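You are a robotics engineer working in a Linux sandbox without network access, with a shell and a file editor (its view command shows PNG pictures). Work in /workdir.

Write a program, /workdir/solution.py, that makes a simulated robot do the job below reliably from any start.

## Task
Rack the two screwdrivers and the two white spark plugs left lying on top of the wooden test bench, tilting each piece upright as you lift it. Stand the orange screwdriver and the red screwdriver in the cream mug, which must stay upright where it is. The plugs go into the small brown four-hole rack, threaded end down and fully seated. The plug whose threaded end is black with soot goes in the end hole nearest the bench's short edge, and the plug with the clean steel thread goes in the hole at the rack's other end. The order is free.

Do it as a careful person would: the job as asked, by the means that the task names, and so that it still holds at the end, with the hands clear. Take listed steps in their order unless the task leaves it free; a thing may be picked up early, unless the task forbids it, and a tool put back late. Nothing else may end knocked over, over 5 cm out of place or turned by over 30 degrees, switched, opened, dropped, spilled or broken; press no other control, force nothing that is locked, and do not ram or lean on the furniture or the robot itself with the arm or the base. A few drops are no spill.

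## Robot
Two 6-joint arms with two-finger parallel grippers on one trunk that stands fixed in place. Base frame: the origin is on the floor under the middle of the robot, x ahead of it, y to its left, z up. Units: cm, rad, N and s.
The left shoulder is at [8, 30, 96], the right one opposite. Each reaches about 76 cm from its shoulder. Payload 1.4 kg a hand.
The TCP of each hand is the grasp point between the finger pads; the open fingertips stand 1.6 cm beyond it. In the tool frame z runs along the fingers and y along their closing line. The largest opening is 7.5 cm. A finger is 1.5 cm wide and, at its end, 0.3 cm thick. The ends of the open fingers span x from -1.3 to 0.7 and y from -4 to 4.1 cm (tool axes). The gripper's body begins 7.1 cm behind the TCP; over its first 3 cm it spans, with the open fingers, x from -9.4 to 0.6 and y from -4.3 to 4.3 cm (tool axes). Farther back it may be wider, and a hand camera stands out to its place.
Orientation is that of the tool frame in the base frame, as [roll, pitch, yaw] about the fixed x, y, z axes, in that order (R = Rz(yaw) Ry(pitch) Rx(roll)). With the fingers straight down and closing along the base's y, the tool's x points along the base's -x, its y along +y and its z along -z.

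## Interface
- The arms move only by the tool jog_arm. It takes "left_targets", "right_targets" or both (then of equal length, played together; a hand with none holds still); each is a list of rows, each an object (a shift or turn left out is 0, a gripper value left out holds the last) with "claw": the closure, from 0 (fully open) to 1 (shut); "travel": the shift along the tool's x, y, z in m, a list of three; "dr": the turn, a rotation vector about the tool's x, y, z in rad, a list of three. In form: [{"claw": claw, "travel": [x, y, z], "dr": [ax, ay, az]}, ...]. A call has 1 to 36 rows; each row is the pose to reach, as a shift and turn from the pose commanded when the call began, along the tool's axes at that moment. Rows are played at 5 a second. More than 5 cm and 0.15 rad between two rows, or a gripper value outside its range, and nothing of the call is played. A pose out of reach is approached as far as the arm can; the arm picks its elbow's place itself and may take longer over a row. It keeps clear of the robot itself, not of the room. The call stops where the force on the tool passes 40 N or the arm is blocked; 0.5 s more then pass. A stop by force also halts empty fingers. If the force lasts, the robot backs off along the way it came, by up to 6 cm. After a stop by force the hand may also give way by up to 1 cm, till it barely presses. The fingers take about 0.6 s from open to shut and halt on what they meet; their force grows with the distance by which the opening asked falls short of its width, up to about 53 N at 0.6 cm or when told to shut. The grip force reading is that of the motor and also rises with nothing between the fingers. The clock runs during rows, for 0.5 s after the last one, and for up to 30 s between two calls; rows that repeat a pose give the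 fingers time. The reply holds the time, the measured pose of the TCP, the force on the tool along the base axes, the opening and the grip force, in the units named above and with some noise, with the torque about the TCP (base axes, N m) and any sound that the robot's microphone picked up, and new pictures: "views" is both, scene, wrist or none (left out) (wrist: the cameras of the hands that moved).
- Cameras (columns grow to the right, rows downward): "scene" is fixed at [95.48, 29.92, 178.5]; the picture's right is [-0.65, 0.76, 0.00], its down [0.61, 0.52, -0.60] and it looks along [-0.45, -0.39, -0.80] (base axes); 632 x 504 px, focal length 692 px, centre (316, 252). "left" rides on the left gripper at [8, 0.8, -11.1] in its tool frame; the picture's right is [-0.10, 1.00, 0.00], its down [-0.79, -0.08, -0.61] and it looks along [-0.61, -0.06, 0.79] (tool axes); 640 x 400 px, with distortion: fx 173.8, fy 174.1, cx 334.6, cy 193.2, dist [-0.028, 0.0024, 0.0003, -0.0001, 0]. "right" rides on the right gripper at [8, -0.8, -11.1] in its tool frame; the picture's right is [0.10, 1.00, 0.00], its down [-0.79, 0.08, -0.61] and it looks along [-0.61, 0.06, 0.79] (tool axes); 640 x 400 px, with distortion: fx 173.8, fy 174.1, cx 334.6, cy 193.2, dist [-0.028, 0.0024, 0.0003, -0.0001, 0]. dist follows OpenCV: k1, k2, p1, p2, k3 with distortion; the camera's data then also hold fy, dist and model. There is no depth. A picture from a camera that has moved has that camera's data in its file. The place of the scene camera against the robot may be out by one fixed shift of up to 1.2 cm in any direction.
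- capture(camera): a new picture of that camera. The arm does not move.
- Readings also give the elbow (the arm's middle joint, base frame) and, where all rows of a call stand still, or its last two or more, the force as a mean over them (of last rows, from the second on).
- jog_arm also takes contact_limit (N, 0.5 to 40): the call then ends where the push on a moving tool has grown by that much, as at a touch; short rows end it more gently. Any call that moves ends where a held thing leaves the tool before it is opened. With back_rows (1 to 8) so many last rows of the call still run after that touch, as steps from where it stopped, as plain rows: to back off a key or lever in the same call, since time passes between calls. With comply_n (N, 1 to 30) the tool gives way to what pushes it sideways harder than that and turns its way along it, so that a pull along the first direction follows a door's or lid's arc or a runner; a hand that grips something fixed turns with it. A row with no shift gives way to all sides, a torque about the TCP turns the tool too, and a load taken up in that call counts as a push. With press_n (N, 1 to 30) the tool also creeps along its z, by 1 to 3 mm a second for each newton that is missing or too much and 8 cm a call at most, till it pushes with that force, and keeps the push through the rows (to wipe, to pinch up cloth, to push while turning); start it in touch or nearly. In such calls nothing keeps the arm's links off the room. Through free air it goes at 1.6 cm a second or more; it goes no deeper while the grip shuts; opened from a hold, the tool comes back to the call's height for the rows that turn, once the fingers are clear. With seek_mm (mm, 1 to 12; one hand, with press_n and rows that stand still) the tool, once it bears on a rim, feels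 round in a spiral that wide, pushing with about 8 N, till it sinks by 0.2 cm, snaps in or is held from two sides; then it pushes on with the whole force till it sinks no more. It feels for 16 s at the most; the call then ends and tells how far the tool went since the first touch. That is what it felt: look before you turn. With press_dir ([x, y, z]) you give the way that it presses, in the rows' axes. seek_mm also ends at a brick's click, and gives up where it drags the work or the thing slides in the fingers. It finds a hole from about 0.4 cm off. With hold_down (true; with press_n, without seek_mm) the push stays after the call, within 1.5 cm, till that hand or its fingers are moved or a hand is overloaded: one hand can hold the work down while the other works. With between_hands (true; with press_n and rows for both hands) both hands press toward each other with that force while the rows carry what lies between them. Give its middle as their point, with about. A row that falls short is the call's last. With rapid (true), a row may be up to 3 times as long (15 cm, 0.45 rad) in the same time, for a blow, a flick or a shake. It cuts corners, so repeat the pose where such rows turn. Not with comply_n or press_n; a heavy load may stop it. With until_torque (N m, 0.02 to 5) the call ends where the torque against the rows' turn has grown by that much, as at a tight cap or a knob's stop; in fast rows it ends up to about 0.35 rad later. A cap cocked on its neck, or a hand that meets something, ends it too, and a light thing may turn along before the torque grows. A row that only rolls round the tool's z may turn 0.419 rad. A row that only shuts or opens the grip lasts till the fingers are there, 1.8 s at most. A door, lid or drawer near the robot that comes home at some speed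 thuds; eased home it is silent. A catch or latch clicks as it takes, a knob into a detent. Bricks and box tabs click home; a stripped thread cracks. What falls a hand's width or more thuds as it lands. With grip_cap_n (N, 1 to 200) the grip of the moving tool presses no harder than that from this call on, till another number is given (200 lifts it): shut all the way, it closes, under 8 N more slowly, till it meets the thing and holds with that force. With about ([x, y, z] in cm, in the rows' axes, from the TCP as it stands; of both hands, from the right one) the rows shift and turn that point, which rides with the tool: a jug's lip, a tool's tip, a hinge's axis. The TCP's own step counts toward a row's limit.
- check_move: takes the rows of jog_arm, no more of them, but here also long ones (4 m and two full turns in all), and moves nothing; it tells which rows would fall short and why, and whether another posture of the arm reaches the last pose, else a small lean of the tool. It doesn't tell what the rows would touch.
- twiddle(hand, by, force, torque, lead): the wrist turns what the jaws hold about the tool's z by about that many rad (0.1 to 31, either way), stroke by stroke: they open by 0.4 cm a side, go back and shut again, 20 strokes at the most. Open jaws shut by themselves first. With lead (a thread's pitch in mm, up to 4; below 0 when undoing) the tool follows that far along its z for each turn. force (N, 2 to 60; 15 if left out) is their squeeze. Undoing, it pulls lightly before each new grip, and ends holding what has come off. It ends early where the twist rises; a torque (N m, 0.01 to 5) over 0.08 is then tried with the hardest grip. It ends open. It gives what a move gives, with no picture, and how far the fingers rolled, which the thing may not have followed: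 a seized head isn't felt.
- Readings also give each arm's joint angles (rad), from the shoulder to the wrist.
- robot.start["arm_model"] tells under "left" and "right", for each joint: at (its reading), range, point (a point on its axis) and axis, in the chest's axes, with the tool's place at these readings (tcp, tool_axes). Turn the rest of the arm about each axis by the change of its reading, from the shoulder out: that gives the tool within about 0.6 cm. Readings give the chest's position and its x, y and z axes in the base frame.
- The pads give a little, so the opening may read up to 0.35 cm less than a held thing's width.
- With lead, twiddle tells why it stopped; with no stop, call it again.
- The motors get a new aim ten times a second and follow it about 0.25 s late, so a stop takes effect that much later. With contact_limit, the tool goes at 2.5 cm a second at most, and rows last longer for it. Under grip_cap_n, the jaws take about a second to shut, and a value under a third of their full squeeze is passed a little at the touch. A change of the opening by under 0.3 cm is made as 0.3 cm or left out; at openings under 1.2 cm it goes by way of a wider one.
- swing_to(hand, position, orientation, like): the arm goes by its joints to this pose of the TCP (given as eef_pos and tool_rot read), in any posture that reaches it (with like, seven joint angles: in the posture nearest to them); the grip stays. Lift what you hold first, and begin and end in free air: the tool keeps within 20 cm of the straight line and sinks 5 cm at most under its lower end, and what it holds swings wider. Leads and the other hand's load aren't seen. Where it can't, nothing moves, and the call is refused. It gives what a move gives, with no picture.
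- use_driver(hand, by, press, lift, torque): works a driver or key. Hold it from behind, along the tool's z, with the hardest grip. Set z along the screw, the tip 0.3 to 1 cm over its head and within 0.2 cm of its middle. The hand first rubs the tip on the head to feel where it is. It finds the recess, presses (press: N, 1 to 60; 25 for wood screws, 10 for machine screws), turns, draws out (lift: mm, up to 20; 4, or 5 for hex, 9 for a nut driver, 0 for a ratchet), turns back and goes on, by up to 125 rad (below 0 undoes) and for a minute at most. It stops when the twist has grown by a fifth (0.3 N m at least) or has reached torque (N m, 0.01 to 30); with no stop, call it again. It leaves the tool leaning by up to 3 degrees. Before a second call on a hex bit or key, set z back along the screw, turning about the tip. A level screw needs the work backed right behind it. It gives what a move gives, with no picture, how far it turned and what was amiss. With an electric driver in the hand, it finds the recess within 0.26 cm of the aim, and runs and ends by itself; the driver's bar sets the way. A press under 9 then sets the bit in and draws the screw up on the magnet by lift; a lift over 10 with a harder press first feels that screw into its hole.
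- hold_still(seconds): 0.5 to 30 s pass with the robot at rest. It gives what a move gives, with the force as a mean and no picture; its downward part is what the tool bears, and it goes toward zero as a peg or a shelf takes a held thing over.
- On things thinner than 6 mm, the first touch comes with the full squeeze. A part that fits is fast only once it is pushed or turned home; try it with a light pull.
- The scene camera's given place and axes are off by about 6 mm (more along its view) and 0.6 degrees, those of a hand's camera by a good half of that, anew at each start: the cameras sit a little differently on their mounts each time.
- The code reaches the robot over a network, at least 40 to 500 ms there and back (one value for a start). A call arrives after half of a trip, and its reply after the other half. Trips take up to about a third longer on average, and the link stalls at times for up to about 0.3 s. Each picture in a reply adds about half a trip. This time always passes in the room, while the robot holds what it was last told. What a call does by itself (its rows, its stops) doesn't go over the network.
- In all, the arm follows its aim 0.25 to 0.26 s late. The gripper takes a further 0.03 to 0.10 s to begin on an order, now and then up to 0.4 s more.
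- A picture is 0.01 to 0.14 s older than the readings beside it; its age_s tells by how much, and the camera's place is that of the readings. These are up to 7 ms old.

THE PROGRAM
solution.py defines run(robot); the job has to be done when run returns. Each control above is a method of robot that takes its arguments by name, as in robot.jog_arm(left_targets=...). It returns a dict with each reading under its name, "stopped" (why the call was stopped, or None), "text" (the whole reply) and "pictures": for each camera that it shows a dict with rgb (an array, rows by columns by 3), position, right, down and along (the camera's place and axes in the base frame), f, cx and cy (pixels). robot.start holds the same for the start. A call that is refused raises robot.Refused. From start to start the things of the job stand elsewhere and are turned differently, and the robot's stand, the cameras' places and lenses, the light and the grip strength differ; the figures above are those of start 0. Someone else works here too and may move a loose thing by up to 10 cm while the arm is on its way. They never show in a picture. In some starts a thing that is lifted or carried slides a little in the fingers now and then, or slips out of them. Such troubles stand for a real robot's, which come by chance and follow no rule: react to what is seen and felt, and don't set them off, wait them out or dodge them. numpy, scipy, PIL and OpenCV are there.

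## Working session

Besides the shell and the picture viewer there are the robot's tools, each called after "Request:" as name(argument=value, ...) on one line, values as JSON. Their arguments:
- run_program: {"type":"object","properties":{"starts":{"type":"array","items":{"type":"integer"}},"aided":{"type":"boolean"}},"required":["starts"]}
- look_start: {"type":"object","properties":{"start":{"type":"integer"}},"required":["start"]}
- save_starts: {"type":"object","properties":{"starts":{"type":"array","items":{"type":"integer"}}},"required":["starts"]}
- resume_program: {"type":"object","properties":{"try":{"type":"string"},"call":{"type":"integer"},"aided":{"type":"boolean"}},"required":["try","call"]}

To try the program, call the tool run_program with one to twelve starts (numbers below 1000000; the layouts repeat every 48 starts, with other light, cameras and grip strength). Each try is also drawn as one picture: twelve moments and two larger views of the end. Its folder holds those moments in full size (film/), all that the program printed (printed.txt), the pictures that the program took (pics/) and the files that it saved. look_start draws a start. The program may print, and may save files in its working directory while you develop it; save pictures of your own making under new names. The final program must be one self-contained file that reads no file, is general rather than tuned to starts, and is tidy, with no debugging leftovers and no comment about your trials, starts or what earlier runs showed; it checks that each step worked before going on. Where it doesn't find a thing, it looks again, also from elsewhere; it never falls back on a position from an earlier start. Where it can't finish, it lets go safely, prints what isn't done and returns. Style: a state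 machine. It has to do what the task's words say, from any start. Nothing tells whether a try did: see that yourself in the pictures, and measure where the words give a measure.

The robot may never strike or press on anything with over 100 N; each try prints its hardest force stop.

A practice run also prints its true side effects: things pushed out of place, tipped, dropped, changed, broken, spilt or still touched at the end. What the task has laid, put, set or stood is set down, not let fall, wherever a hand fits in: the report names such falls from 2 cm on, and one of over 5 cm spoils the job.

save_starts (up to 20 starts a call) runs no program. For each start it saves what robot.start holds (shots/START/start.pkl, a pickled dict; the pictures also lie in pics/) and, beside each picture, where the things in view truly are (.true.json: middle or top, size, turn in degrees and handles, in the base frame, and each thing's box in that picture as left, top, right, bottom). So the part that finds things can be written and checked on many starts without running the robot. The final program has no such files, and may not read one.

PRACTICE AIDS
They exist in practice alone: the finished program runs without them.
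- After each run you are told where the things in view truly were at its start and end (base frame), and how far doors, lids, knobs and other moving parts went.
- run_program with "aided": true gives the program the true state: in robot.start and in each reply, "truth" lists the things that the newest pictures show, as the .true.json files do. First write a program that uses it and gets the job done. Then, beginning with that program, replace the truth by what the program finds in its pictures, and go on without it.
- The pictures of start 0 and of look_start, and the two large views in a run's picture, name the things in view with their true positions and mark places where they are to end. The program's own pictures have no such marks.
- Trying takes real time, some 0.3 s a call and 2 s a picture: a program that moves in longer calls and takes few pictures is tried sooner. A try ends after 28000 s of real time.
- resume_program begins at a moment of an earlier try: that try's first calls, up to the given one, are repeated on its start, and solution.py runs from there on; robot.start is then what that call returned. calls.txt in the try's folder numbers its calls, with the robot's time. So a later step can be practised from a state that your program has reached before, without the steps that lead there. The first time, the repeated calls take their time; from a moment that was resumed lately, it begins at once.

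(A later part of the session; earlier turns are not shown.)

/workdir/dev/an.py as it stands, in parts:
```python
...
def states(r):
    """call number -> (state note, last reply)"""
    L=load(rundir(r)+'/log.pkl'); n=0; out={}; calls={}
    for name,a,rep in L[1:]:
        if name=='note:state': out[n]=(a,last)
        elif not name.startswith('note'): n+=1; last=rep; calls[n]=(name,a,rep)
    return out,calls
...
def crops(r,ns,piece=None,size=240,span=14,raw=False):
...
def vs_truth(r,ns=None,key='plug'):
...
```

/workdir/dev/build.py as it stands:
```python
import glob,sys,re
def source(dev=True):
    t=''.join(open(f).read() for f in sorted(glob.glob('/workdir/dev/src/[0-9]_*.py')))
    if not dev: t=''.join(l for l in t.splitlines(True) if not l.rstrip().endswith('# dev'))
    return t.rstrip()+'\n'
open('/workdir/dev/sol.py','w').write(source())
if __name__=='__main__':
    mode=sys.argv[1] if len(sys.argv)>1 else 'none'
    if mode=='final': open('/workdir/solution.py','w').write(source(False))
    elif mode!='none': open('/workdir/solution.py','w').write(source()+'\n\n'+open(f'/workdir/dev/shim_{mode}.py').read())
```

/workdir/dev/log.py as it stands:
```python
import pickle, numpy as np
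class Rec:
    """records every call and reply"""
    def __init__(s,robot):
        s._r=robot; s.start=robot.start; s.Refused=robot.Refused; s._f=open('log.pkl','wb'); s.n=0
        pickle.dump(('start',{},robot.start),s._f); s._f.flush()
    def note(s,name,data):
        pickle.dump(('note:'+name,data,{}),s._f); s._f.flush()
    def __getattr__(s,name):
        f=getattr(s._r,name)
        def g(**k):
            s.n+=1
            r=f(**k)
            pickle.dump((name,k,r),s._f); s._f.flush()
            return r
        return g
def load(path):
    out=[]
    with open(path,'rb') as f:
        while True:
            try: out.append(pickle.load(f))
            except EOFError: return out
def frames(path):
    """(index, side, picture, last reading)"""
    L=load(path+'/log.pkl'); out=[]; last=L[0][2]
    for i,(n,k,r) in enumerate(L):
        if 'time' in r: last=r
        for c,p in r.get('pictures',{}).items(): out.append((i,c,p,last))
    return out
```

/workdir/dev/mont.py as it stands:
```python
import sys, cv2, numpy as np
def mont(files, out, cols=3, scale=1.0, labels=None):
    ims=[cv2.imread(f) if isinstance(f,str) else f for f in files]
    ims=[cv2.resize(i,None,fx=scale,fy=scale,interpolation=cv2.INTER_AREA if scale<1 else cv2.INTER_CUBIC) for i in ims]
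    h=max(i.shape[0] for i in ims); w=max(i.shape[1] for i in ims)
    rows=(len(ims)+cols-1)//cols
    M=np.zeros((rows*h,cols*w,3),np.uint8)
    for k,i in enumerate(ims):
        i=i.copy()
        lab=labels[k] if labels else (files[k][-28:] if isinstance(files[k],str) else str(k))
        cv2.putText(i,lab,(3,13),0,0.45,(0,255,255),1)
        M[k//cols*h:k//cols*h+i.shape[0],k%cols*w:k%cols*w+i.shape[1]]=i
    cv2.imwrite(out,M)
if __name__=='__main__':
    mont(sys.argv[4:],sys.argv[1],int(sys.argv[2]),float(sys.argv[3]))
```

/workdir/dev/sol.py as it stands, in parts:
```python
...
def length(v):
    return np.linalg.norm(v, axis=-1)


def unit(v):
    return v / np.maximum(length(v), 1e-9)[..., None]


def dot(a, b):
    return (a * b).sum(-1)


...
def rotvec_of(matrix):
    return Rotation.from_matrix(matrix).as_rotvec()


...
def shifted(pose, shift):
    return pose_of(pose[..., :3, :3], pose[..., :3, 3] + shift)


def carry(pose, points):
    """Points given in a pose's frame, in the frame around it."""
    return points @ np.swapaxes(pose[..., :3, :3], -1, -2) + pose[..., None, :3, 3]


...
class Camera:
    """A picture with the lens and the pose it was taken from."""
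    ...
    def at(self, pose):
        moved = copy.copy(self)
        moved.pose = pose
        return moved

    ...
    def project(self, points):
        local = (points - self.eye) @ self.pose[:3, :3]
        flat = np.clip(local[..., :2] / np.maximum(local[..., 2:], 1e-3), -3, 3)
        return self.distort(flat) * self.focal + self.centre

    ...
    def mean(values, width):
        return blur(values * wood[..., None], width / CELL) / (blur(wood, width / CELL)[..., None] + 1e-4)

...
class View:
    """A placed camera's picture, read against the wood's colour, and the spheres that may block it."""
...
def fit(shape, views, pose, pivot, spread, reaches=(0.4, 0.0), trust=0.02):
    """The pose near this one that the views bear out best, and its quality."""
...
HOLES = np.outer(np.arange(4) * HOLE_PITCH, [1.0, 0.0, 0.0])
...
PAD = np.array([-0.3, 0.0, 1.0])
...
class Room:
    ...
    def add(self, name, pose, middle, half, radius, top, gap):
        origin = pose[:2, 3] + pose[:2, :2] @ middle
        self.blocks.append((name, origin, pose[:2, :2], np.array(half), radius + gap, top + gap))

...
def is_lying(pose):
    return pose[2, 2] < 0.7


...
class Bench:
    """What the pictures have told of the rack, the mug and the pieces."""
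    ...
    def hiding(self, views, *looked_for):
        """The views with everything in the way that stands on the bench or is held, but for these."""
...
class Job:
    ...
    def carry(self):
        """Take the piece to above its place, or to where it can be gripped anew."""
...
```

```bash
cd /workdir; grep -E "^[0-9]+ (grasp|width|setdown|short|STATE (recover|search))" runs/009_start8/notes.txt | cut -c1-110; grep -E "^[0-9]+ rack" runs/009_start8/notes.txt | awk 'NR<6 || NR%12==0'
```

```text
29 grasp red screwdriver right 17.48 [0.9  0.13 0.41] [-0.88 -0.12 10.82] 5.20
37 width 2.88
40 setdown False 15.29 [ 59.   -24.89  87.67] [-0.5   0.87  0.  ]
47 short [ 0.09 -0.01 -0.09]
54 grasp red screwdriver right 0.79 [ 0.99 -0.14 -0.03] [-0.85  0.12 13.24] 5.20
63 width 2.91
66 setdown True 0.01 [75.38 -1.8  87.3 ] [-0.08 -0.14  0.99]
67 STATE recover red screwdriver right
72 grasp orange screwdriver right 15.98 [0.81 0.   0.59] [-0.44  0.   10.67] 5.20
80 width 2.91
83 setdown False 16.22 [ 50.5 -29.   87.4] [0. 1. 0.]
84 STATE recover orange screwdriver right
89 grasp orange screwdriver right 15.92 [ 0.81 -0.    0.59] [-0.44  0.   10.67] 5.20
97 width 2.91
100 setdown False 15.43 [ 50.5 -29.   87.4] [0. 1. 0.]
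107 short [ 0.26 -0.04 -0.08]
114 grasp orange screwdriver right 1.84 [ 0.99 -0.14 -0.03] [-0.85  0.12 13.24] 5.20
122 width 2.88
125 setdown True 1.04 [75.42 -1.6  87.3 ] [-0.15 -0.05  0.99]
133 short [0.02 0.02 0.06]
140 grasp clean plug left 21.04 [0.78 0.22 0.59] [-1.28 -0.37  3.15] 3.00
148 width 1.95
151 setdown False 13.39 [50.5  13.   87.14] [0. 1. 0.]
160 short [0.04 0.64 0.67]
167 grasp clean plug left 1.66 [ 0.89 -0.13 -0.44] [-1.17  0.16  5.87] 3.80
178 width 0.93
181 setdown True 0.00 [74.45 17.63 87.2 ] [0. 0. 1.]
191 short [ 1.06 -0.04 -0.09]
198 grasp sooty plug right 7.98 [ 0.9  -0.   -0.44] [-0.9  -0.    5.87] 3.80
206 width 1.14
209 setdown True 2.13 [59.8  16.61 87.2 ] [0. 0. 1.]
226 short [0.92 0.81 2.57]
230 short [1.18 0.96 2.74]
234 short [1.09 0.96 2.87]
235 setdown False 10.23 [53.   -9.5  87.14] [-0. -1.  0.]
241 STATE recover sooty plug right
246 grasp sooty plug right 1.43 [ 0.9   0.   -0.44] [-0.9   0.    5.87] 3.80
253 width 1.14
256 setdown True 2.05 [59.88 16.35 87.2 ] [0. 0. 1.]
257 STATE recover sooty plug right
262 grasp sooty plug right 10.53 [ 0.82  0.37 -0.44] [-1.44 -0.64  5.87] 3.00
271 width 1.02
274 setdown True 0.23 [59.89 16.31 87.2 ] [0. 0. 1.]
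294 short [1.26 0.76 2.83]
298 short [1.33 0.96 2.7 ]
309 short [1.1  0.77 2.54]
310 setdown False 9.93 [57.33 -4.5  87.14] [-0.87  0.5   0.  ]
311 STATE recover sooty plug right
316 grasp sooty plug left 13.88 [0.81 0.   0.59] [-0.7   0.    2.67] 3.80
325 width 2.22
328 setdown False 13.18 [53.   -2.   87.66] [-0. -1.  0.]
334 short [ 0.11  0.03 -0.09]
341 grasp sooty plug right 1.34 [ 0.9  -0.   -0.44] [-0.9   0.    5.87] 3.80
348 width 1.17
351 setdown True 2.16 [59.87 16.36 87.2 ] [0. 0. 1.]
358 short [0.85 0.64 2.46]
366 short [0.72 0.79 2.21]
374 short [0.98 0.83 2.12]
375 setdown False 10.00 [57.33 -4.5  87.14] [-0.87  0.5   0.  ]
376 STATE recover sooty plug right
382 grasp sooty plug left 0.00 [ 0.86 -0.   -0.52] [-0.74 -0.    6.47] 3.80
389 width 1.08
392 setdown True 0.00 [59.89 16.31 87.2 ] [0. 0. 1.]
393 STATE recover sooty plug left
398 grasp sooty plug left 4.91 [ 0.78  0.22 -0.59] [-1.11 -0.32  6.53] 3.00
406 width 1.08
409 setdown True 0.00 [60.01 15.87 87.2 ] [0. 0. 1.]
432 short [0.64 0.31 1.06]
450 short [0.64 0.25 1.02]
460 short [0.65 0.28 1.01]
461 setdown False 9.00 [60.5  25.5  87.14] [-1.  0.  0.]
468 short [ 0.    0.01 -0.13]
475 grasp sooty plug left 0.00 [ 0.9  -0.   -0.44] [-0.76  0.    6.41] 3.80
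482 width 1.14
485 setdown True 0.00 [59.51 17.52 87.2 ] [0. 0. 1.]
494 short [0.12 0.1  0.38]
498 short [-0.08 -0.06 -0.06]
28 rack [59.4  17.66 89.47] 0.87
29 rack [59.44 17.56 89.58] 0.64
32 rack [59.43 17.59 89.59] 0.64
34 rack [59.43 17.55 89.61] 0.64
38 rack [59.48 17.38 89.78] 0.64
57 rack [59.46 17.52 89.61] 0.64
98 rack [59.57 17.19 89.9 ] 0.64
131 rack [59.33 17.56 89.37] 0.33
167 rack [59.47 17.48 89.65] 0.64
207 rack [59.77 16.78 90.25] 0.74
240 rack [59.89 16.29 90.65] 0.74
282 rack [59.76 16.64 90.3 ] 0.74
321 rack [59.71 16.85 90.17] 0.72
354 rack [59.9  16.26 90.68] 0.73
390 rack [59.88 16.34 90.61] 0.71
432 rack [59.46 17.47 89.59] 0.67
472 rack [59.46 17.49 89.61] 0.73
506 rack [59.72 16.85 90.11] 0.68
```

View /workdir/runs/009_start8/film.png

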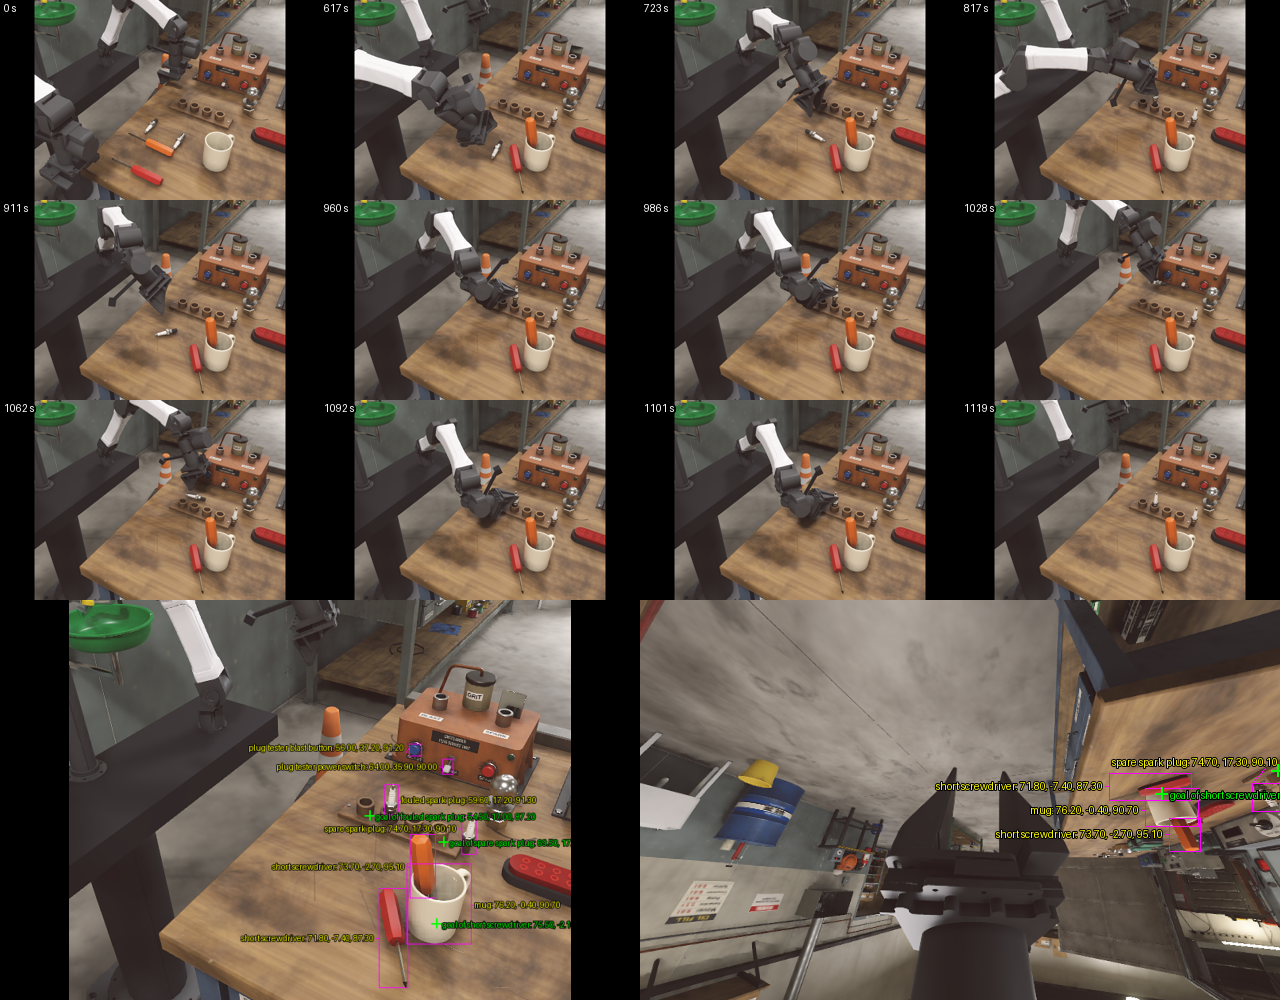

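```bash
cd /workdir; grep -E "^[0-9]+ (grasp|width|setdown|short|sunk|STATE (recover|search))" runs/009_start6/notes.txt | cut -c1-110 | awk '{printf "%s; ", $0} /grasp/{print ""}'; echo; cd dev; python -c "
from an import *
vs_truth('009_start6',key='sooty')"| cut -c1-150
```

```text
29 grasp orange screwdriver right 9.02 [ 0.81 -0.    0.59] [-0.44  0.   10.67] 5.20; 
37 width 2.90; 40 setdown False 9.02 [ 46.11 -23.59  87.4 ] [-0.26  0.97  0.  ]; 45 sunk 0.09; 46 short [ 0.2  -0.06  0.09]; 53 grasp orange screwdriver right 0.06 [ 1.   -0.   -0.03] [-0.48  0.   13.24] 5.20; 
60 width 2.90; 63 setdown True 0.00 [ 78.16 -14.55  87.3 ] [-0.12  0.1   0.99]; 68 sunk 0.09; 69 short [-0.1  -0.07 -0.02]; 76 grasp red screwdriver right 15.28 [0.81 0.   0.59] [-0.44  0.   10.67] 5.20; 
84 width 2.90; 87 setdown False 15.29 [39.5  -4.11 87.4 ] [ 0.5  -0.87  0.  ]; 92 sunk 0.05; 93 short [0.12 0.05 0.02]; 100 grasp red screwdriver right 6.44 [0.99 0.   0.14] [-0.5   0.   13.06] 5.20; 
108 width 2.92; 111 setdown True 6.47 [ 79.5  -14.58  87.3 ] [-0.05  0.15  0.99]; 118 sunk 1.87; 119 short [0.51 0.24 1.92]; 125 sunk 1.35; 126 sunk 1.54; 127 short [0.79 0.48 1.54]; 132 sunk 0.49; 133 sunk 0.32; 134 sunk 0.08; 135 short [ 0.28  0.41 -0.02]; 142 grasp clean plug right 14.60 [ 0.78  0.22 -0.59] [-1.11 -0.32  4.33] 3.00; 
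150 width 1.91; 153 setdown False 9.84 [47.33 10.5  87.14] [-0.87 -0.5   0.  ]; 159 sunk -0.13; 160 short [-0.02  0.04 -0.08]; 167 grasp clean plug left 0.00 [ 0.9  -0.   -0.44] [-0.9  -0.    5.87] 3.80; 
173 grasp clean plug left 9.11 [ 0.91  0.   -0.41] [-0.77  0.    4.18] 3.80; 
181 width 2.21; 183 STATE recover clean plug left; 188 grasp clean plug left 6.33 [ 0.89  0.13 -0.44] [-1.17 -0.16  5.87] 3.80; 
196 width 1.17; 199 setdown True 0.00 [65.33 16.95 87.2 ] [0. 0. 1.]; 206 sunk 0.08; 207 short [0.06 0.01 0.07]; 214 grasp sooty plug right 9.00 [ 0.91  0.   -0.41] [-0.77  0.    4.18] 3.80; 
222 width 2.21; 225 setdown False 9.00 [43.   -4.5  87.14] [-0. -1.  0.]; 230 sunk 1.59; 231 short [-0.06  0.12  1.58]; 234 sunk 1.50; 235 sunk 1.53; 236 short [ 0.1  -0.03  1.59]; 239 sunk 1.56; 240 short [0.1  0.06 1.59]; 241 setdown False 9.00 [44.21 -4.67 87.14] [ 0.26 -0.97  0.  ]; 246 sunk 1.56; 247 short [0.1  0.01 1.53]; 248 setdown False 9.00 [ 49.04 -18.04  87.14] [-0.71  0.71  0.  ]; 253 sunk 1.47; 254 sunk 1.48; 255 sunk 1.43; 256 short [0.14 0.01 1.6 ]; 257 setdown False 0.00 [45.79  5.56 87.04] [-0.01 -1.    0.  ]; 262 sunk 1.67; 263 short [-0.12  0.01  1.67]; 264 setdown False 0.00 [45.79  5.56 87.04] [-0.01 -1.    0.  ]; 269 sunk 1.64; 270 short [ 0.02 -0.02  1.64]; 277 grasp sooty plug right 9.00 [ 0.81 -0.   -0.59] [-0.7   0.    4.33] 3.80; 
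285 width 2.21; 288 setdown False 9.00 [ 48.   -18.83  87.14] [-0.5   0.87  0.  ]; 294 sunk 0.04; 295 short [ 0.06  0.13 -0.  ]; 302 grasp sooty plug right 0.00 [ 0.9  -0.   -0.44] [-0.9   0.    5.87] 3.80; 
309 width 1.15; 312 setdown True 0.00 [50.33 17.04 87.2 ] [0. 0. 1.]; 317 sunk 0.04; 318 short [-0.01 -0.17 -0.03]; 
223 sooty  mine [45.8   1.5  87.11] tilt 90 | true-mine [-0.8  -0.6  -0.11] tilt 90 size [2.4, 2.0, 8.2] [86.0, 88.1]
225 sooty  mine [45.54  1.24 91.01] tilt 90 | true-mine [-0.84 -0.54 -1.61] tilt 94 size [2.4, 2.0, 8.2] [87.7, 91.1]
227 sooty  mine [43.39 -8.39 93.86] tilt 91 | true-mine [-0.69 -0.51 -1.56] tilt 96 size [2.4, 2.0, 8.2] [90.4, 94.2]
229 sooty  mine [42.61 -8.76 91.45] tilt 90 | true-mine [-0.81 -0.54 -1.55] tilt 94 size [2.4, 2.0, 8.2] [88.1, 91.6]
231 sooty  mine [42.91 -8.48 88.68] tilt 91 | true-mine [-0.81 -0.52 -1.48] tilt 90 size [2.4, 2.0, 8.2] [85.8, 88.6]
233 sooty  mine [43.04 -8.65 91.68] tilt 90 | true-mine [-0.74 -0.55 -1.58] tilt 89 size [2.4, 2.0, 8.2] [88.6, 91.6]
236 sooty  mine [43.06 -8.63 88.66] tilt 91 | true-mine [-0.76 -0.57 -1.46] tilt 90 size [2.4, 2.0, 8.2] [85.7, 88.6]
238 sooty  mine [42.92 -8.67 91.46] tilt 90 | true-mine [-0.72 -0.53 -1.56] tilt 89 size [2.4, 2.0, 8.2] [88.4, 91.4]
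240 sooty  mine [43.09 -8.54 88.7 ] tilt 90 | true-mine [-0.69 -0.56 -1.5 ] tilt 89 size [2.4, 2.0, 8.2] [85.7, 88.7]
243 sooty  mine [45.35 -8.48 93.9 ] tilt 90 | true-mine [-0.55 -0.52 -1.5 ] tilt 89 size [2.4, 2.0, 8.2] [90.9, 93.9]
245 sooty  mine [45.43 -8.57 91.71] tilt 90 | true-mine [-0.63 -0.53 -1.51] tilt 89 size [2.4, 2.0, 8.2] [88.7, 91.7]
247 sooty  mine [45.36 -8.62 88.64] tilt 90 | true-mine [-0.56 -0.58 -1.44] tilt 89 size [2.4, 2.0, 8.2] [85.7, 88.6]
250 sooty  mine [ 46.23 -14.99  93.71] tilt 91 | true-mine [-1.03  0.49 -1.51] tilt 90 size [2.4, 2.0, 8.2] [90.8, 93.6]
252 sooty  mine [ 46.23 -15.13  91.98] tilt 90 | true-mine [-1.13  0.53 -1.48] tilt 89 size [2.4, 2.0, 8.2] [89.0, 91.9]
256 sooty  mine [ 46.24 -15.16  88.64] tilt 91 | true-mine [-1.14  0.46 -1.44] tilt 90 size [2.4, 2.0, 8.2] [85.8, 88.6]
259 sooty  mine [45.78  1.39 94.06] tilt 91 | true-mine [-0.78 -0.59 -1.56] tilt 90 size [2.4, 2.0, 8.2] [91.1, 94.0]
261 sooty  mine [45.79  1.53 91.39] tilt 90 | true-mine [-0.79 -0.63 -1.49] tilt 89 size [2.4, 2.0, 8.2] [88.4, 91.4]
263 sooty  mine [45.65  1.47 88.66] tilt 91 | true-mine [-0.75 -0.57 -1.46] tilt 90 size [2.4, 2.0, 8.2] [85.7, 88.6]
266 sooty  mine [45.93  1.58 93.63] tilt 91 | true-mine [-0.73 -0.58 -1.53] tilt 90 size [2.4, 2.0, 8.2] [90.6, 93.6]
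268 sooty  mine [45.75  1.44 91.84] tilt 90 | true-mine [-0.75 -0.64 -1.44] tilt 89 size [2.4, 2.0, 8.2] [88.9, 91.9]
270 sooty  mine [45.78  1.44 88.64] tilt 91 | true-mine [-0.78 -0.64 -1.44] tilt 90 size [2.4, 2.0, 8.2] [85.7, 88.6]
286 sooty  mine [46.1   1.44 87.05] tilt 90 | true-mine [-0.7  -0.54 -0.05] tilt 90 size [2.4, 2.0, 8.2] [86.0, 88.1]
288 sooty  mine [46.02  1.53 91.37] tilt 90 | true-mine [-0.72 -0.53 -0.07] tilt 90 size [2.4, 2.0, 8.2] [90.3, 92.4]
291 sooty  mine [ 46.04 -15.06  93.57] tilt 90 | true-mine [-1.04  0.46 -0.07] tilt 90 size [2.4, 2.0, 8.2] [92.4, 94.6]
293 sooty  mine [ 45.88 -15.24  91.5 ] tilt 90 | true-mine [-0.98  0.44 -0.1 ] tilt 90 size [2.4, 2.0, 8.2] [90.4, 92.5]
295 sooty  mine [ 46.01 -15.15  87.14] tilt 90 | true-mine [-1.01  0.45 -0.04] tilt 90 size [2.4, 2.0, 8.2] [86.0, 88.1]
310 sooty  mine [ 45.98 -14.86  86.98] tilt 90 | true-mine [-0.78  0.16  0.02] tilt 90 size [2.4, 2.0, 8.2] [86.0, 88.1]
312 sooty  mine [ 45.89 -14.83  91.52] tilt 90 | true-mine [-0.79  0.13 -0.02] tilt 90 size [2.4, 2.0, 8.2] [90.5, 92.6]
314 sooty  mine [50.41 17.03 98.36] tilt 3 | true-mine [-0.81 -0.03  0.04] tilt 6 size [2.4, 2.0, 8.2] [94.2, 102.7]
316 sooty  mine [50.33 16.99 95.1 ] tilt 0 | true-mine [-0.83 -0.09  0.1 ] tilt 4 size [2.4, 2.0, 8.2] [91.0, 99.4]
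318 sooty  mine [50.31 16.92 91.21] tilt 0 | true-mine [-0.81 -0.02  0.09] tilt 3 size [2.4, 2.0, 8.2] [87.2, 95.5]
```

```bash
cd /workdir/dev; cat > t1.py <<'E'
from an import *
ims=[];lab=[]
for r in ('009_start5','009_start6','009_start7','009_start9','009_start10','009_start8'):
    S,C=states(r); ns=[]; last=-99
    for n,(st,rep) in S.items():
        if st['held'] and 'plug' in st['held']:
            p=[p for k,p,_ in st['pieces'] if k==st['held']][0]
            if p[2,2]>0.9 and 90.5<p[2,3]<92 and n>last+25: ns.append(n); last=n
    i,l=crops(r,ns[:2],size=200,span=13,raw=True); ims+=i; lab+=[r[9:]+' '+x for x in l]
mont(ims,'m1.png',8,1,lab)
print([t for t in rep['truth'] if 'plug' in t['name']][:1])
E
python t1.py
```

```text
[{'name': 'spare spark plug', 'centre': [74.7, 17.3, 90.1], 'size': [2.4, 2.0, 8.2], 'yaw': 18.0, 'tilt': 0, 'foot_top_z': [86.0, 94.2]}]
```

View /workdir/dev/m1.png

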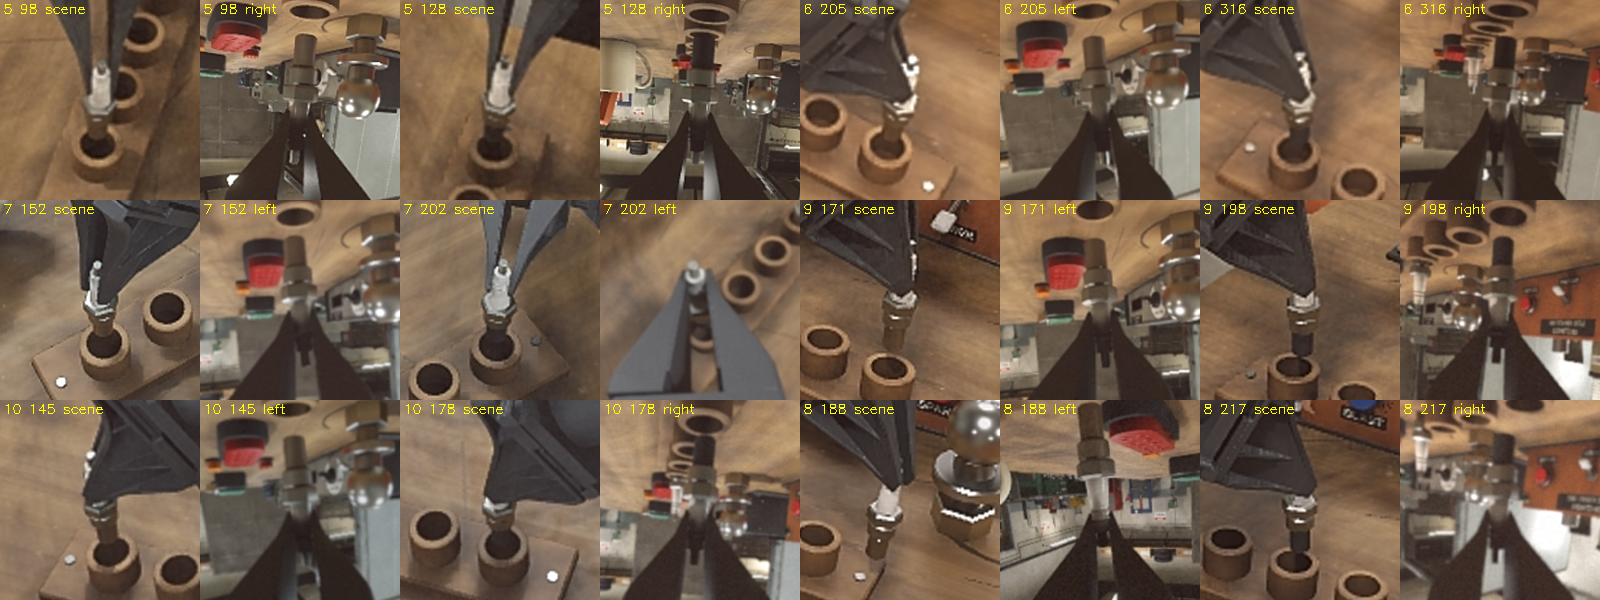

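```bash
cd /workdir/dev; cat > ds.py <<'E'
"""dataset of in-hand observations"""
from an import *
def true_of(rep,name,c):
    key={'cle':'spare','soo':'fouled'}.get(name[:3],'screwdriver')
    t=[t for t in rep.get('truth',[]) if 'centre' in t and key in t['name']]
    return min(t,key=lambda t:length(np.array(t['centre'])-c)) if t else None
def mid(name,p): return carry(p,np.array([[0,0,4.1 if 'plug' in name else 8.5]]))[0]
def frame_offset(S):
    """true-mine as a rigid 2d map + scale, from lying pieces, mug and first rack fit"""
    A=[];B=[]
    for n,(st,rep) in S.items():
        if len(st['views'])<2: continue
        for k,p,pl in st['pieces']:
            if p is not None and k!=st['held'] and is_lying(p) and 'plug' in k:
                c=mid(k,p); t=true_of(rep,k,c)
                if t and length(np.array(t['centre'])-c)<2: A.append(c[:2]); B.append(np.array(t['centre'])[:2])
    st,rep=S[min(S)]
    for n,(s2,rep) in list(S.items())[:12]:
        for t in rep.get('truth',[]):
            if 'rack hole' in t['name']:
                q=np.array(t.get('centre',t.get('top')))[:2]; h=carry(s2['rack'],HOLES)[:,:2]; h=h[length(h-q).argmin()]
                if length(h-q)<2: A.append(h);B.append(q)
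            if t['name']=='mug' and s2['rim'] is not None: A.append(s2['rim'][:2]); B.append(np.array(t['centre'])[:2])
    M,_=cv2.estimateAffinePartial2D(np.float32(A),np.float32(B),method=cv2.LMEDS)
    return lambda c:np.r_[M@np.r_[c[:2],1]-c[:2],0]
if __name__=='__main__':
    D=[]
    for r in sys.argv[2:]:
        S,C=states(r); off=frame_offset(S); g=-1; prev=None
        for n,(st,rep) in S.items():
            k=st['held']
            if k:
                if not prev: g=n
                p=[p for kk,p,_ in st['pieces'] if kk==k][0]; c=mid(k,p); t=true_of(rep,k,c)
                if t:
                    tool=p@np.linalg.inv(st['hold']); e=np.array(t['centre'])-c-off(c)
                    D.append(dict(run=r,n=n,grip=g,name=k,pose=p,tool=tool,hold=st['hold'],err=e,tilt=t.get('tilt'),st=st,
                        pics={v[0]:{kk:(np.asarray(x,np.uint8) if kk=='rgb' else x) for kk,x in rep['pictures'][v[0]].items()} for v in st['views']},
                        width=rep[[v[0] for v in st['views'] if v[0]!='scene'][0]+'_grip_width']))
            prev=k
    pickle.dump(D,open(sys.argv[1],'wb')); print(len(D))
E
python ds.py held.pkl 007_start1 007_start2 007_start3 007_start4 009_start5 009_start6 009_start7 009_start8 009_start9 009_start10
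cat > t1.py <<'E'
from an import *
import itertools
D=pickle.load(open(sys.argv[1],'rb'))
for (r,g),ds in itertools.groupby(D,lambda d:(d['run'],d['grip'])):
    ds=list(ds); out=[]
    E=np.array([d['tool'][:3,:3].T@d['err'] for d in ds]); T=np.array([d['tilt']-np.degrees(np.arccos(d['pose'][2,2])) for d in ds])
    if np.abs(E).max()>0.45 or np.abs(T).max()>6.5:
        print(r[4:],g,ds[0]['name'][:3],' '.join('%d:(%.1f %.1f %.1f|%.0f w%.2f)'%(d['n'],*e,t,d['width']) for d,e,t in list(zip(ds,E,T))[:5]))
print(len(set((d['run'],d['grip']) for d in D)))
E
python t1.py held.pkl
```

```text
466
start1 39 ora 39:(-0.1 0.1 0.0|-89 w2.90) 41:(-0.2 0.1 0.0|-90 w2.90) 43:(0.0 0.0 -0.1|-88 w2.90) 45:(0.0 -0.1 -0.1|-89 w2.90) 47:(0.1 0.0 -0.1|-90 w2.90)
start1 62 ora 62:(0.2 0.1 -0.1|-90 w2.90) 64:(0.3 0.1 -0.0|-90 w2.90) 66:(0.0 0.1 -0.0|81 w2.90) 69:(0.1 0.1 -0.1|80 w2.90) 71:(0.1 -0.2 0.0|80 w2.90)
start1 88 red 88:(-0.4 0.2 0.3|-90 w2.90) 90:(-0.3 0.1 0.2|-90 w2.90) 92:(-0.5 -0.0 0.4|-87 w2.90) 94:(-0.5 0.1 0.4|-90 w2.90) 96:(-0.5 0.1 0.4|-90 w2.90)
start1 111 red 111:(-0.1 0.0 -0.0|-90 w2.92) 113:(-0.2 -0.0 -0.0|-90 w2.92) 116:(-0.1 0.1 0.0|90 w2.92) 118:(0.0 0.1 0.0|88 w2.90) 120:(-0.1 0.1 0.1|89 w2.90)
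start2 38 red 38:(0.2 0.2 0.0|-88 w2.76) 40:(0.3 0.2 -0.1|-88 w2.76) 42:(0.3 0.0 0.2|82 w2.74) 44:(0.2 0.0 0.3|77 w2.74) 46:(0.3 0.3 0.3|76 w2.74)
start2 61 ora 61:(-0.1 0.1 0.0|-90 w2.90) 63:(-0.1 0.1 0.0|-90 w2.90) 65:(0.1 0.1 -0.0|-88 w2.90) 67:(0.1 0.1 -0.0|-90 w2.90) 69:(0.1 0.1 -0.1|-90 w2.90)
start2 84 ora 84:(0.1 0.1 -0.0|-90 w2.90) 86:(0.0 0.1 0.0|-90 w2.90) 89:(0.1 0.2 0.2|89 w2.90) 91:(0.1 0.2 0.2|89 w2.90) 93:(0.1 0.2 0.3|89 w2.90)
start3 39 ora 39:(-0.3 0.1 0.1|-89 w2.90) 41:(-0.2 0.2 0.1|-90 w2.90) 43:(-0.4 0.0 0.2|-87 w2.90) 45:(-0.3 -0.0 0.1|-89 w2.90) 47:(-0.3 0.0 0.2|-89 w2.90)
start3 62 ora 62:(-0.3 0.1 -0.0|-90 w2.90) 64:(-0.3 0.1 0.0|-90 w2.90) 67:(0.1 0.2 0.1|78 w2.90) 69:(0.1 0.1 0.1|76 w2.90) 71:(0.0 0.0 0.2|76 w2.90)
start3 87 red 87:(0.0 0.1 0.0|-90 w2.90) 89:(0.0 0.1 0.1|-88 w2.90) 91:(0.2 0.1 -0.0|-87 w2.90) 93:(0.1 0.2 -0.1|-90 w2.90) 95:(0.2 0.1 -0.1|-90 w2.90)
start3 111 red 111:(-0.2 -0.1 -0.1|-90 w2.90) 113:(-0.2 -0.1 -0.0|-90 w2.90) 116:(0.2 0.3 -0.0|90 w2.90) 118:(0.2 0.2 0.1|89 w2.90) 120:(0.2 0.3 -0.0|88 w2.90)
start4 37 ora 37:(-0.0 0.2 -0.1|-79 w2.54) 39:(0.0 0.3 -0.1|-78 w2.54) 41:(0.2 -0.0 -0.1|80 w2.54) 43:(0.1 -0.1 -0.1|75 w2.54) 45:(0.1 0.1 -0.1|75 w2.53)
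start4 61 red 61:(0.0 0.4 -0.1|-90 w2.90) 63:(-0.0 0.3 -0.1|-89 w2.90) 65:(-0.2 -0.0 0.1|-88 w2.90) 67:(-0.2 0.0 0.0|-90 w2.90) 69:(-0.2 0.0 0.1|-89 w2.90)
start4 84 red 84:(-0.1 0.0 0.0|-90 w2.90) 86:(-0.1 -0.0 0.1|-90 w2.90) 89:(-0.2 0.2 -0.0|89 w2.90) 91:(-0.1 0.1 -0.0|89 w2.90) 93:(-0.3 0.2 -0.1|89 w2.90)
start5 38 ora 38:(-0.2 0.1 0.2|-90 w2.91) 40:(-0.3 0.0 0.2|-90 w2.91) 42:(-0.1 -0.1 0.2|-88 w2.91) 44:(-0.2 -0.0 0.2|-89 w2.91) 46:(-0.2 -0.1 0.2|-90 w2.91)
start5 62 ora 62:(0.2 -0.0 0.0|-90 w2.91) 64:(0.2 -0.1 0.1|-90 w2.91) 67:(0.0 0.0 -0.1|90 w2.91) 69:(0.1 0.2 -0.1|90 w2.91) 71:(0.2 0.2 -0.1|90 w2.91)
start6 38 ora 38:(-0.1 -0.1 0.0|-90 w2.90) 40:(-0.1 0.1 0.0|-90 w2.90) 42:(-0.1 -0.0 0.1|-87 w2.90) 44:(0.0 -0.0 -0.0|-90 w2.90) 46:(-0.0 -0.0 -0.0|-89 w2.90)
start6 61 ora 61:(0.1 0.0 -0.0|-90 w2.90) 63:(0.1 0.0 -0.0|-90 w2.90) 65:(-0.1 0.2 0.1|88 w2.90) 67:(0.2 0.2 0.1|86 w2.90) 69:(0.1 -0.0 0.1|86 w2.90)
start6 85 red 85:(-0.0 -0.1 0.2|-90 w2.90) 87:(-0.1 0.0 0.2|-90 w2.90) 89:(-0.0 0.0 0.1|-87 w2.90) 91:(-0.1 0.0 0.1|-90 w2.90) 93:(0.0 -0.0 0.1|-90 w2.90)
start6 109 red 109:(-0.4 -0.1 0.1|-90 w2.92) 111:(-0.5 -0.0 0.1|-89 w2.92) 114:(-0.4 0.2 0.3|83 w2.90) 117:(-0.4 0.2 0.2|80 w2.90) 119:(-0.5 0.2 0.3|82 w2.90)
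start6 223 soo 223:(0.5 0.0 -0.1|-0 w2.21) 225:(1.1 0.1 1.3|4 w1.89) 227:(1.1 0.0 1.2|5 w1.89) 229:(1.1 0.1 1.2|4 w1.89) 231:(1.1 0.1 1.1|-1 w1.89)
start6 286 soo 286:(0.4 -0.1 -0.2|-0 w2.21) 288:(0.4 -0.0 -0.2|0 w2.21) 291:(0.5 -0.0 -0.2|0 w2.21) 293:(0.4 0.0 -0.2|-0 w2.21) 295:(0.4 -0.0 -0.3|0 w2.21)
start7 37 red 37:(-0.4 0.0 -0.2|-90 w2.90) 39:(-0.5 0.0 -0.2|-89 w2.90) 42:(-0.3 -0.2 -0.1|86 w2.90) 44:(-0.3 -0.2 -0.1|86 w2.90) 47:(-0.5 0.0 -0.1|86 w2.90)
start7 64 ora 64:(0.0 0.2 -0.0|-90 w2.90) 66:(0.1 0.1 -0.1|-90 w2.90) 68:(0.0 0.1 0.1|-79 w2.90) 70:(0.1 0.2 0.0|-82 w2.90) 72:(0.0 0.2 0.0|-82 w2.88)
start7 89 ora 89:(-0.1 0.1 0.1|-90 w2.91) 91:(-0.1 0.1 0.1|-90 w2.91) 93:(-0.0 -0.0 -0.2|84 w2.91) 95:(-0.1 0.0 -0.2|81 w2.91) 97:(-0.1 0.2 -0.1|80 w2.91)
start8 38 red 38:(-0.4 -0.1 0.1|-90 w2.88) 40:(-0.4 -0.1 0.1|-90 w2.88) 42:(-0.4 0.0 0.1|-60 w2.88) 44:(-0.4 0.1 0.0|-62 w2.88) 47:(-0.4 0.1 -0.0|-61 w2.88)
start8 64 red 64:(0.3 -0.1 -0.0|-90 w2.91) 66:(0.3 -0.1 -0.0|-90 w2.91)
start8 81 ora 81:(0.1 0.0 -0.1|-90 w2.91) 83:(0.0 -0.1 -0.0|-89 w2.91)
start8 98 ora 98:(0.1 -0.0 -0.1|30 w2.91) 100:(0.0 -0.0 -0.0|27 w2.88) 102:(0.0 0.0 0.0|30 w2.88) 104:(-0.0 0.0 -0.0|27 w2.88) 107:(0.1 0.1 -0.0|27 w2.88)
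start8 123 ora 123:(0.2 -0.1 -0.0|30 w2.88) 125:(0.2 -0.1 -0.0|29 w2.88) 128:(0.3 0.1 -0.0|81 w2.88) 131:(0.2 0.2 -0.0|83 w2.88) 133:(0.3 0.2 -0.1|83 w2.88)
start8 179 cle 179:(1.6 -0.1 -0.3|1 w0.93) 181:(1.6 -0.1 -0.3|1 w0.93) 183:(1.6 0.1 -0.2|-0 w0.93) 188:(1.6 0.0 -0.2|1 w0.93) 191:(1.3 0.1 -0.2|-1 w0.93)
start8 349 soo 349:(-0.1 -0.0 -0.0|0 w1.17) 351:(-0.1 -0.0 -0.0|0 w1.14) 354:(-0.0 -0.0 0.0|7 w1.14) 356:(-0.1 0.0 0.0|7 w1.14) 358:(0.1 0.1 0.1|2 w1.14)
start9 37 red 37:(0.1 0.0 -0.1|-90 w2.91) 39:(0.1 0.0 -0.1|-90 w2.91) 41:(0.3 0.0 -0.2|-85 w2.91) 43:(0.3 -0.0 -0.2|-87 w2.88) 45:(0.3 0.1 -0.2|-88 w2.88)
start9 62 red 62:(-0.4 0.1 -0.2|-90 w2.91) 64:(-0.4 0.0 -0.2|-90 w2.91) 67:(-0.3 0.0 -0.3|90 w2.91) 69:(-0.2 0.0 -0.3|89 w2.91) 72:(-0.4 -0.0 -0.4|89 w2.91)
start9 87 ora 87:(-0.1 0.1 -0.0|-90 w2.91) 89:(-0.1 0.0 -0.0|-91 w2.91) 91:(-0.1 -0.0 -0.0|-88 w2.91) 93:(-0.1 0.0 -0.0|-90 w2.91) 95:(-0.0 -0.0 -0.1|-90 w2.91)
start9 110 ora 110:(0.0 -0.1 -0.0|-90 w2.91) 112:(0.0 -0.0 0.0|-89 w2.91) 115:(0.1 0.2 -0.2|87 w2.91) 117:(0.0 0.2 -0.2|86 w2.91) 121:(0.1 0.0 -0.1|87 w2.91)
start10 37 ora 37:(-0.1 0.1 -0.1|-76 w2.52) 39:(-0.0 0.2 -0.1|-76 w2.52) 41:(-0.1 0.2 -0.1|78 w2.52) 43:(-0.1 0.4 -0.0|73 w2.52) 46:(-0.1 0.2 -0.2|72 w2.52)
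start10 61 red 61:(-0.2 0.2 0.0|-89 w2.91) 63:(-0.1 0.1 0.1|-89 w2.91) 65:(0.0 0.1 0.1|-87 w2.91) 67:(-0.0 0.1 0.0|-89 w2.91) 69:(-0.0 0.1 -0.0|-89 w2.91)
start10 84 red 84:(0.2 0.2 -0.0|-90 w2.91) 86:(0.3 0.2 0.1|-90 w2.91) 89:(0.2 0.3 0.2|89 w2.91) 91:(0.1 0.4 0.2|89 w2.91) 93:(0.1 0.4 0.2|89 w2.91)
81
```

```bash
cd /workdir/dev; cat > t_held.py <<'E'
from an import *
import sol,time
sol.note=lambda *a:0
D=pickle.load(open('held.pkl','rb'))
B=Bench()
def views_of(d):
    st=d['st']; vs=[]
    for n,p,bl in st['views']:
        v=View(Camera(n,d['pics'][n]).at(p),st['wood'][n]); v.blockers=bl; vs.append(v)
    B.rack,B.rim,B.handle=st['rack'],st['rim'],st['handle']
    for pc,(k,p,pl) in zip(B.pieces,st['pieces']): pc.pose,pc.placed=p,pl
    pc=[p for p in B.pieces if p.name==d['name']][0]; B.held=pc
    return pc,B.hiding(vs,pc.name)
def kind(d):
    up=d['pose'][2,2]>0.7; z=d['pose'][2,3]
    return ('plug' if 'plug' in d['name'] else 'drv')+(' up' if up else ' flat')+(' low' if z<(89.6 if 'plug' in d['name'] or not up else 95) else '')
def evaluate(est,sel=lambda d:True,slides=(0,1.0),every=1,show=0):
    R={}
    rng=np.random.default_rng(0)
    for d in [d for d in D if sel(d)][::every]:
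        if d['run']=='009_start8' and 'plug' in d['name'] and d['pose'][2,2]>0.7: continue
        pc,vs=views_of(d); true=shifted(d['pose'],d['err'])
        for s in slides:
            a=rng.uniform(0,6.28); start=shifted(true,d['tool'][:3,:3]@np.array([np.cos(a),0,np.sin(a)])*s)
            p,q=est(pc,vs,d['tool'],start)
            c=np.array([[0,0,4.1 if 'plug' in d['name'] else 8.5]])
            e=true[:3,:3].T@(carry(p,c)-carry(true,c))[0]; rot=np.degrees(rotvec_of(true[:3,:3].T@p[:3,:3]))[1]
            R.setdefault((kind(d),s),[]).append((*e,rot,q,int(d['run'][9:]),d['n']))
    for k in sorted(R):
        r=np.array(R[k]); L=length(r[:,:3])
        print('%-14s %.1f n%3d'%(*k,len(r)),'mean',r[:,:4].mean(0),'sd',r[:,:4].std(0),'>.4: %d >.8: %d'%((L>.4).sum(),(L>.8).sum()),'q %.2f/%.2f'%(np.median(r[:,4]),r[:,4].min()))
        if show:
            for x in r[np.argsort(-L)[:show]]: print('      ',x)
def v1(pc,vs,tool,start):
    spot=dot(carry(tool,PAD[None])[0]-start[:3,3],start[:3,2])
    return fit(pc.shape,vs,start,spot,(0.6,0.05,0.6,0.01,0.04),(0.7,0.35,0.0))
if __name__=='__main__':
    evaluate(v1,every=2)
E
time python t_held.py
```

```text
drv flat       0.0 n 33 mean [-0.05 -0.02 -0.07  0.17] sd [0.13 0.06 0.24 1.  ] >.4: 6 >.8: 0 q 0.84/0.51
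drv flat       1.0 n 33 mean [-0.04 -0.01 -0.07  0.08] sd [0.15 0.06 0.28 1.03] >.4: 8 >.8: 0 q 0.83/0.69
drv flat low   0.0 n 25 mean [-0.   -0.02 -0.07 -0.09] sd [0.2  0.04 0.29 1.12] >.4: 7 >.8: 0 q 0.81/0.65
drv flat low   1.0 n 25 mean [ 0.01 -0.03 -0.02 -0.24] sd [0.21 0.04 0.39 1.23] >.4: 9 >.8: 2 q 0.80/0.63
drv up         0.0 n 20 mean [-0.08 -0.04 -0.1   0.32] sd [0.15 0.05 0.3  0.79] >.4: 6 >.8: 0 q 0.63/0.40
drv up         1.0 n 20 mean [-0.08 -0.05 -0.02  0.35] sd [0.16 0.05 0.35 0.95] >.4: 7 >.8: 0 q 0.63/0.39
drv up low     0.0 n 10 mean [-0.03 -0.   -0.31  0.04] sd [0.11 0.02 0.31 0.41] >.4: 3 >.8: 0 q 0.64/0.29
drv up low     1.0 n 10 mean [-0.04 -0.01 -0.3   0.09] sd [0.12 0.02 0.37 0.75] >.4: 6 >.8: 0 q 0.64/0.24
plug flat      0.0 n 45 mean [ 0.01  0.   -0.08 -0.36] sd [0.21 0.03 0.21 1.43] >.4: 6 >.8: 0 q 0.73/0.55
plug flat      1.0 n 45 mean [-0.02 -0.   -0.06 -0.5 ] sd [0.24 0.03 0.31 1.78] >.4: 12 >.8: 2 q 0.72/0.42
plug flat low  0.0 n 34 mean [-0.02  0.01 -0.01 -0.59] sd [0.28 0.04 0.27 1.55] >.4: 11 >.8: 1 q 0.69/0.52
plug flat low  1.0 n 34 mean [ 0.05  0.01  0.03 -0.55] sd [0.3  0.04 0.35 1.59] >.4: 10 >.8: 3 q 0.68/0.50
plug up        0.0 n 29 mean [-0.02 -0.06  0.12  0.52] sd [0.34 0.04 0.23 1.63] >.4: 9 >.8: 2 q 0.52/0.39
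plug up        1.0 n 29 mean [ 0.05 -0.05  0.13  0.4 ] sd [0.45 0.05 0.52 1.98] >.4: 15 >.8: 6 q 0.51/0.36
plug up low    0.0 n 10 mean [ 0.08 -0.02  0.29  0.29] sd [0.32 0.01 0.3  1.01] >.4: 7 >.8: 1 q 0.50/0.38
plug up low    1.0 n 10 mean [-0.03 -0.02  0.3   0.38] sd [0.5  0.04 0.47 1.31] >.4: 6 >.8: 4 q 0.50/0.38
real	1m5.830s
user	1m5.122s
sys	0m0.725s
```

```bash
cd /workdir/dev; cat > t1.py <<'E'
from t_held import *
ds=[d for d in D if kind(d)=='plug up' and d['run']!='009_start8' and d['pose'][2,3]<92.5]
ims={'w':[],'s':[]}
Z,X=np.meshgrid(np.arange(9.5,-1.5,-0.03),np.arange(-2,2,0.03),indexing='ij')
seen=set()
for d in ds:
    if (d['run'],d['grip']) in seen: continue
    seen.add((d['run'],d['grip']))
    pc,vs=views_of(d); true=shifted(d['pose'],d['err'])
    for v,k in zip(vs,'sw'):
        c=true[:3,3]+4*true[:3,2]; side=unit(np.cross(true[:3,2],v.camera.eye-c))
        P=true[:3,3]+Z[...,None]*true[:3,2]+X[...,None]*side
        im=cv2.remap(v.camera.rgb,v.camera.project(P).astype(np.float32),None,cv2.INTER_CUBIC)
        im=np.ascontiguousarray(np.clip(255*(np.clip(im,0,255)/200)**0.7,0,255).astype(np.uint8)[...,::-1])
        for z in range(0,9): im[int((9.5-z)/0.03),:8]=(0,255,0)
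        ims[k].append(im)
cv2.imwrite('m1.png',np.vstack([np.hstack(ims['w'][:12]),np.hstack(ims['s'][:12])])); print(len(seen))
E
python t1.py
```

```text
19
```

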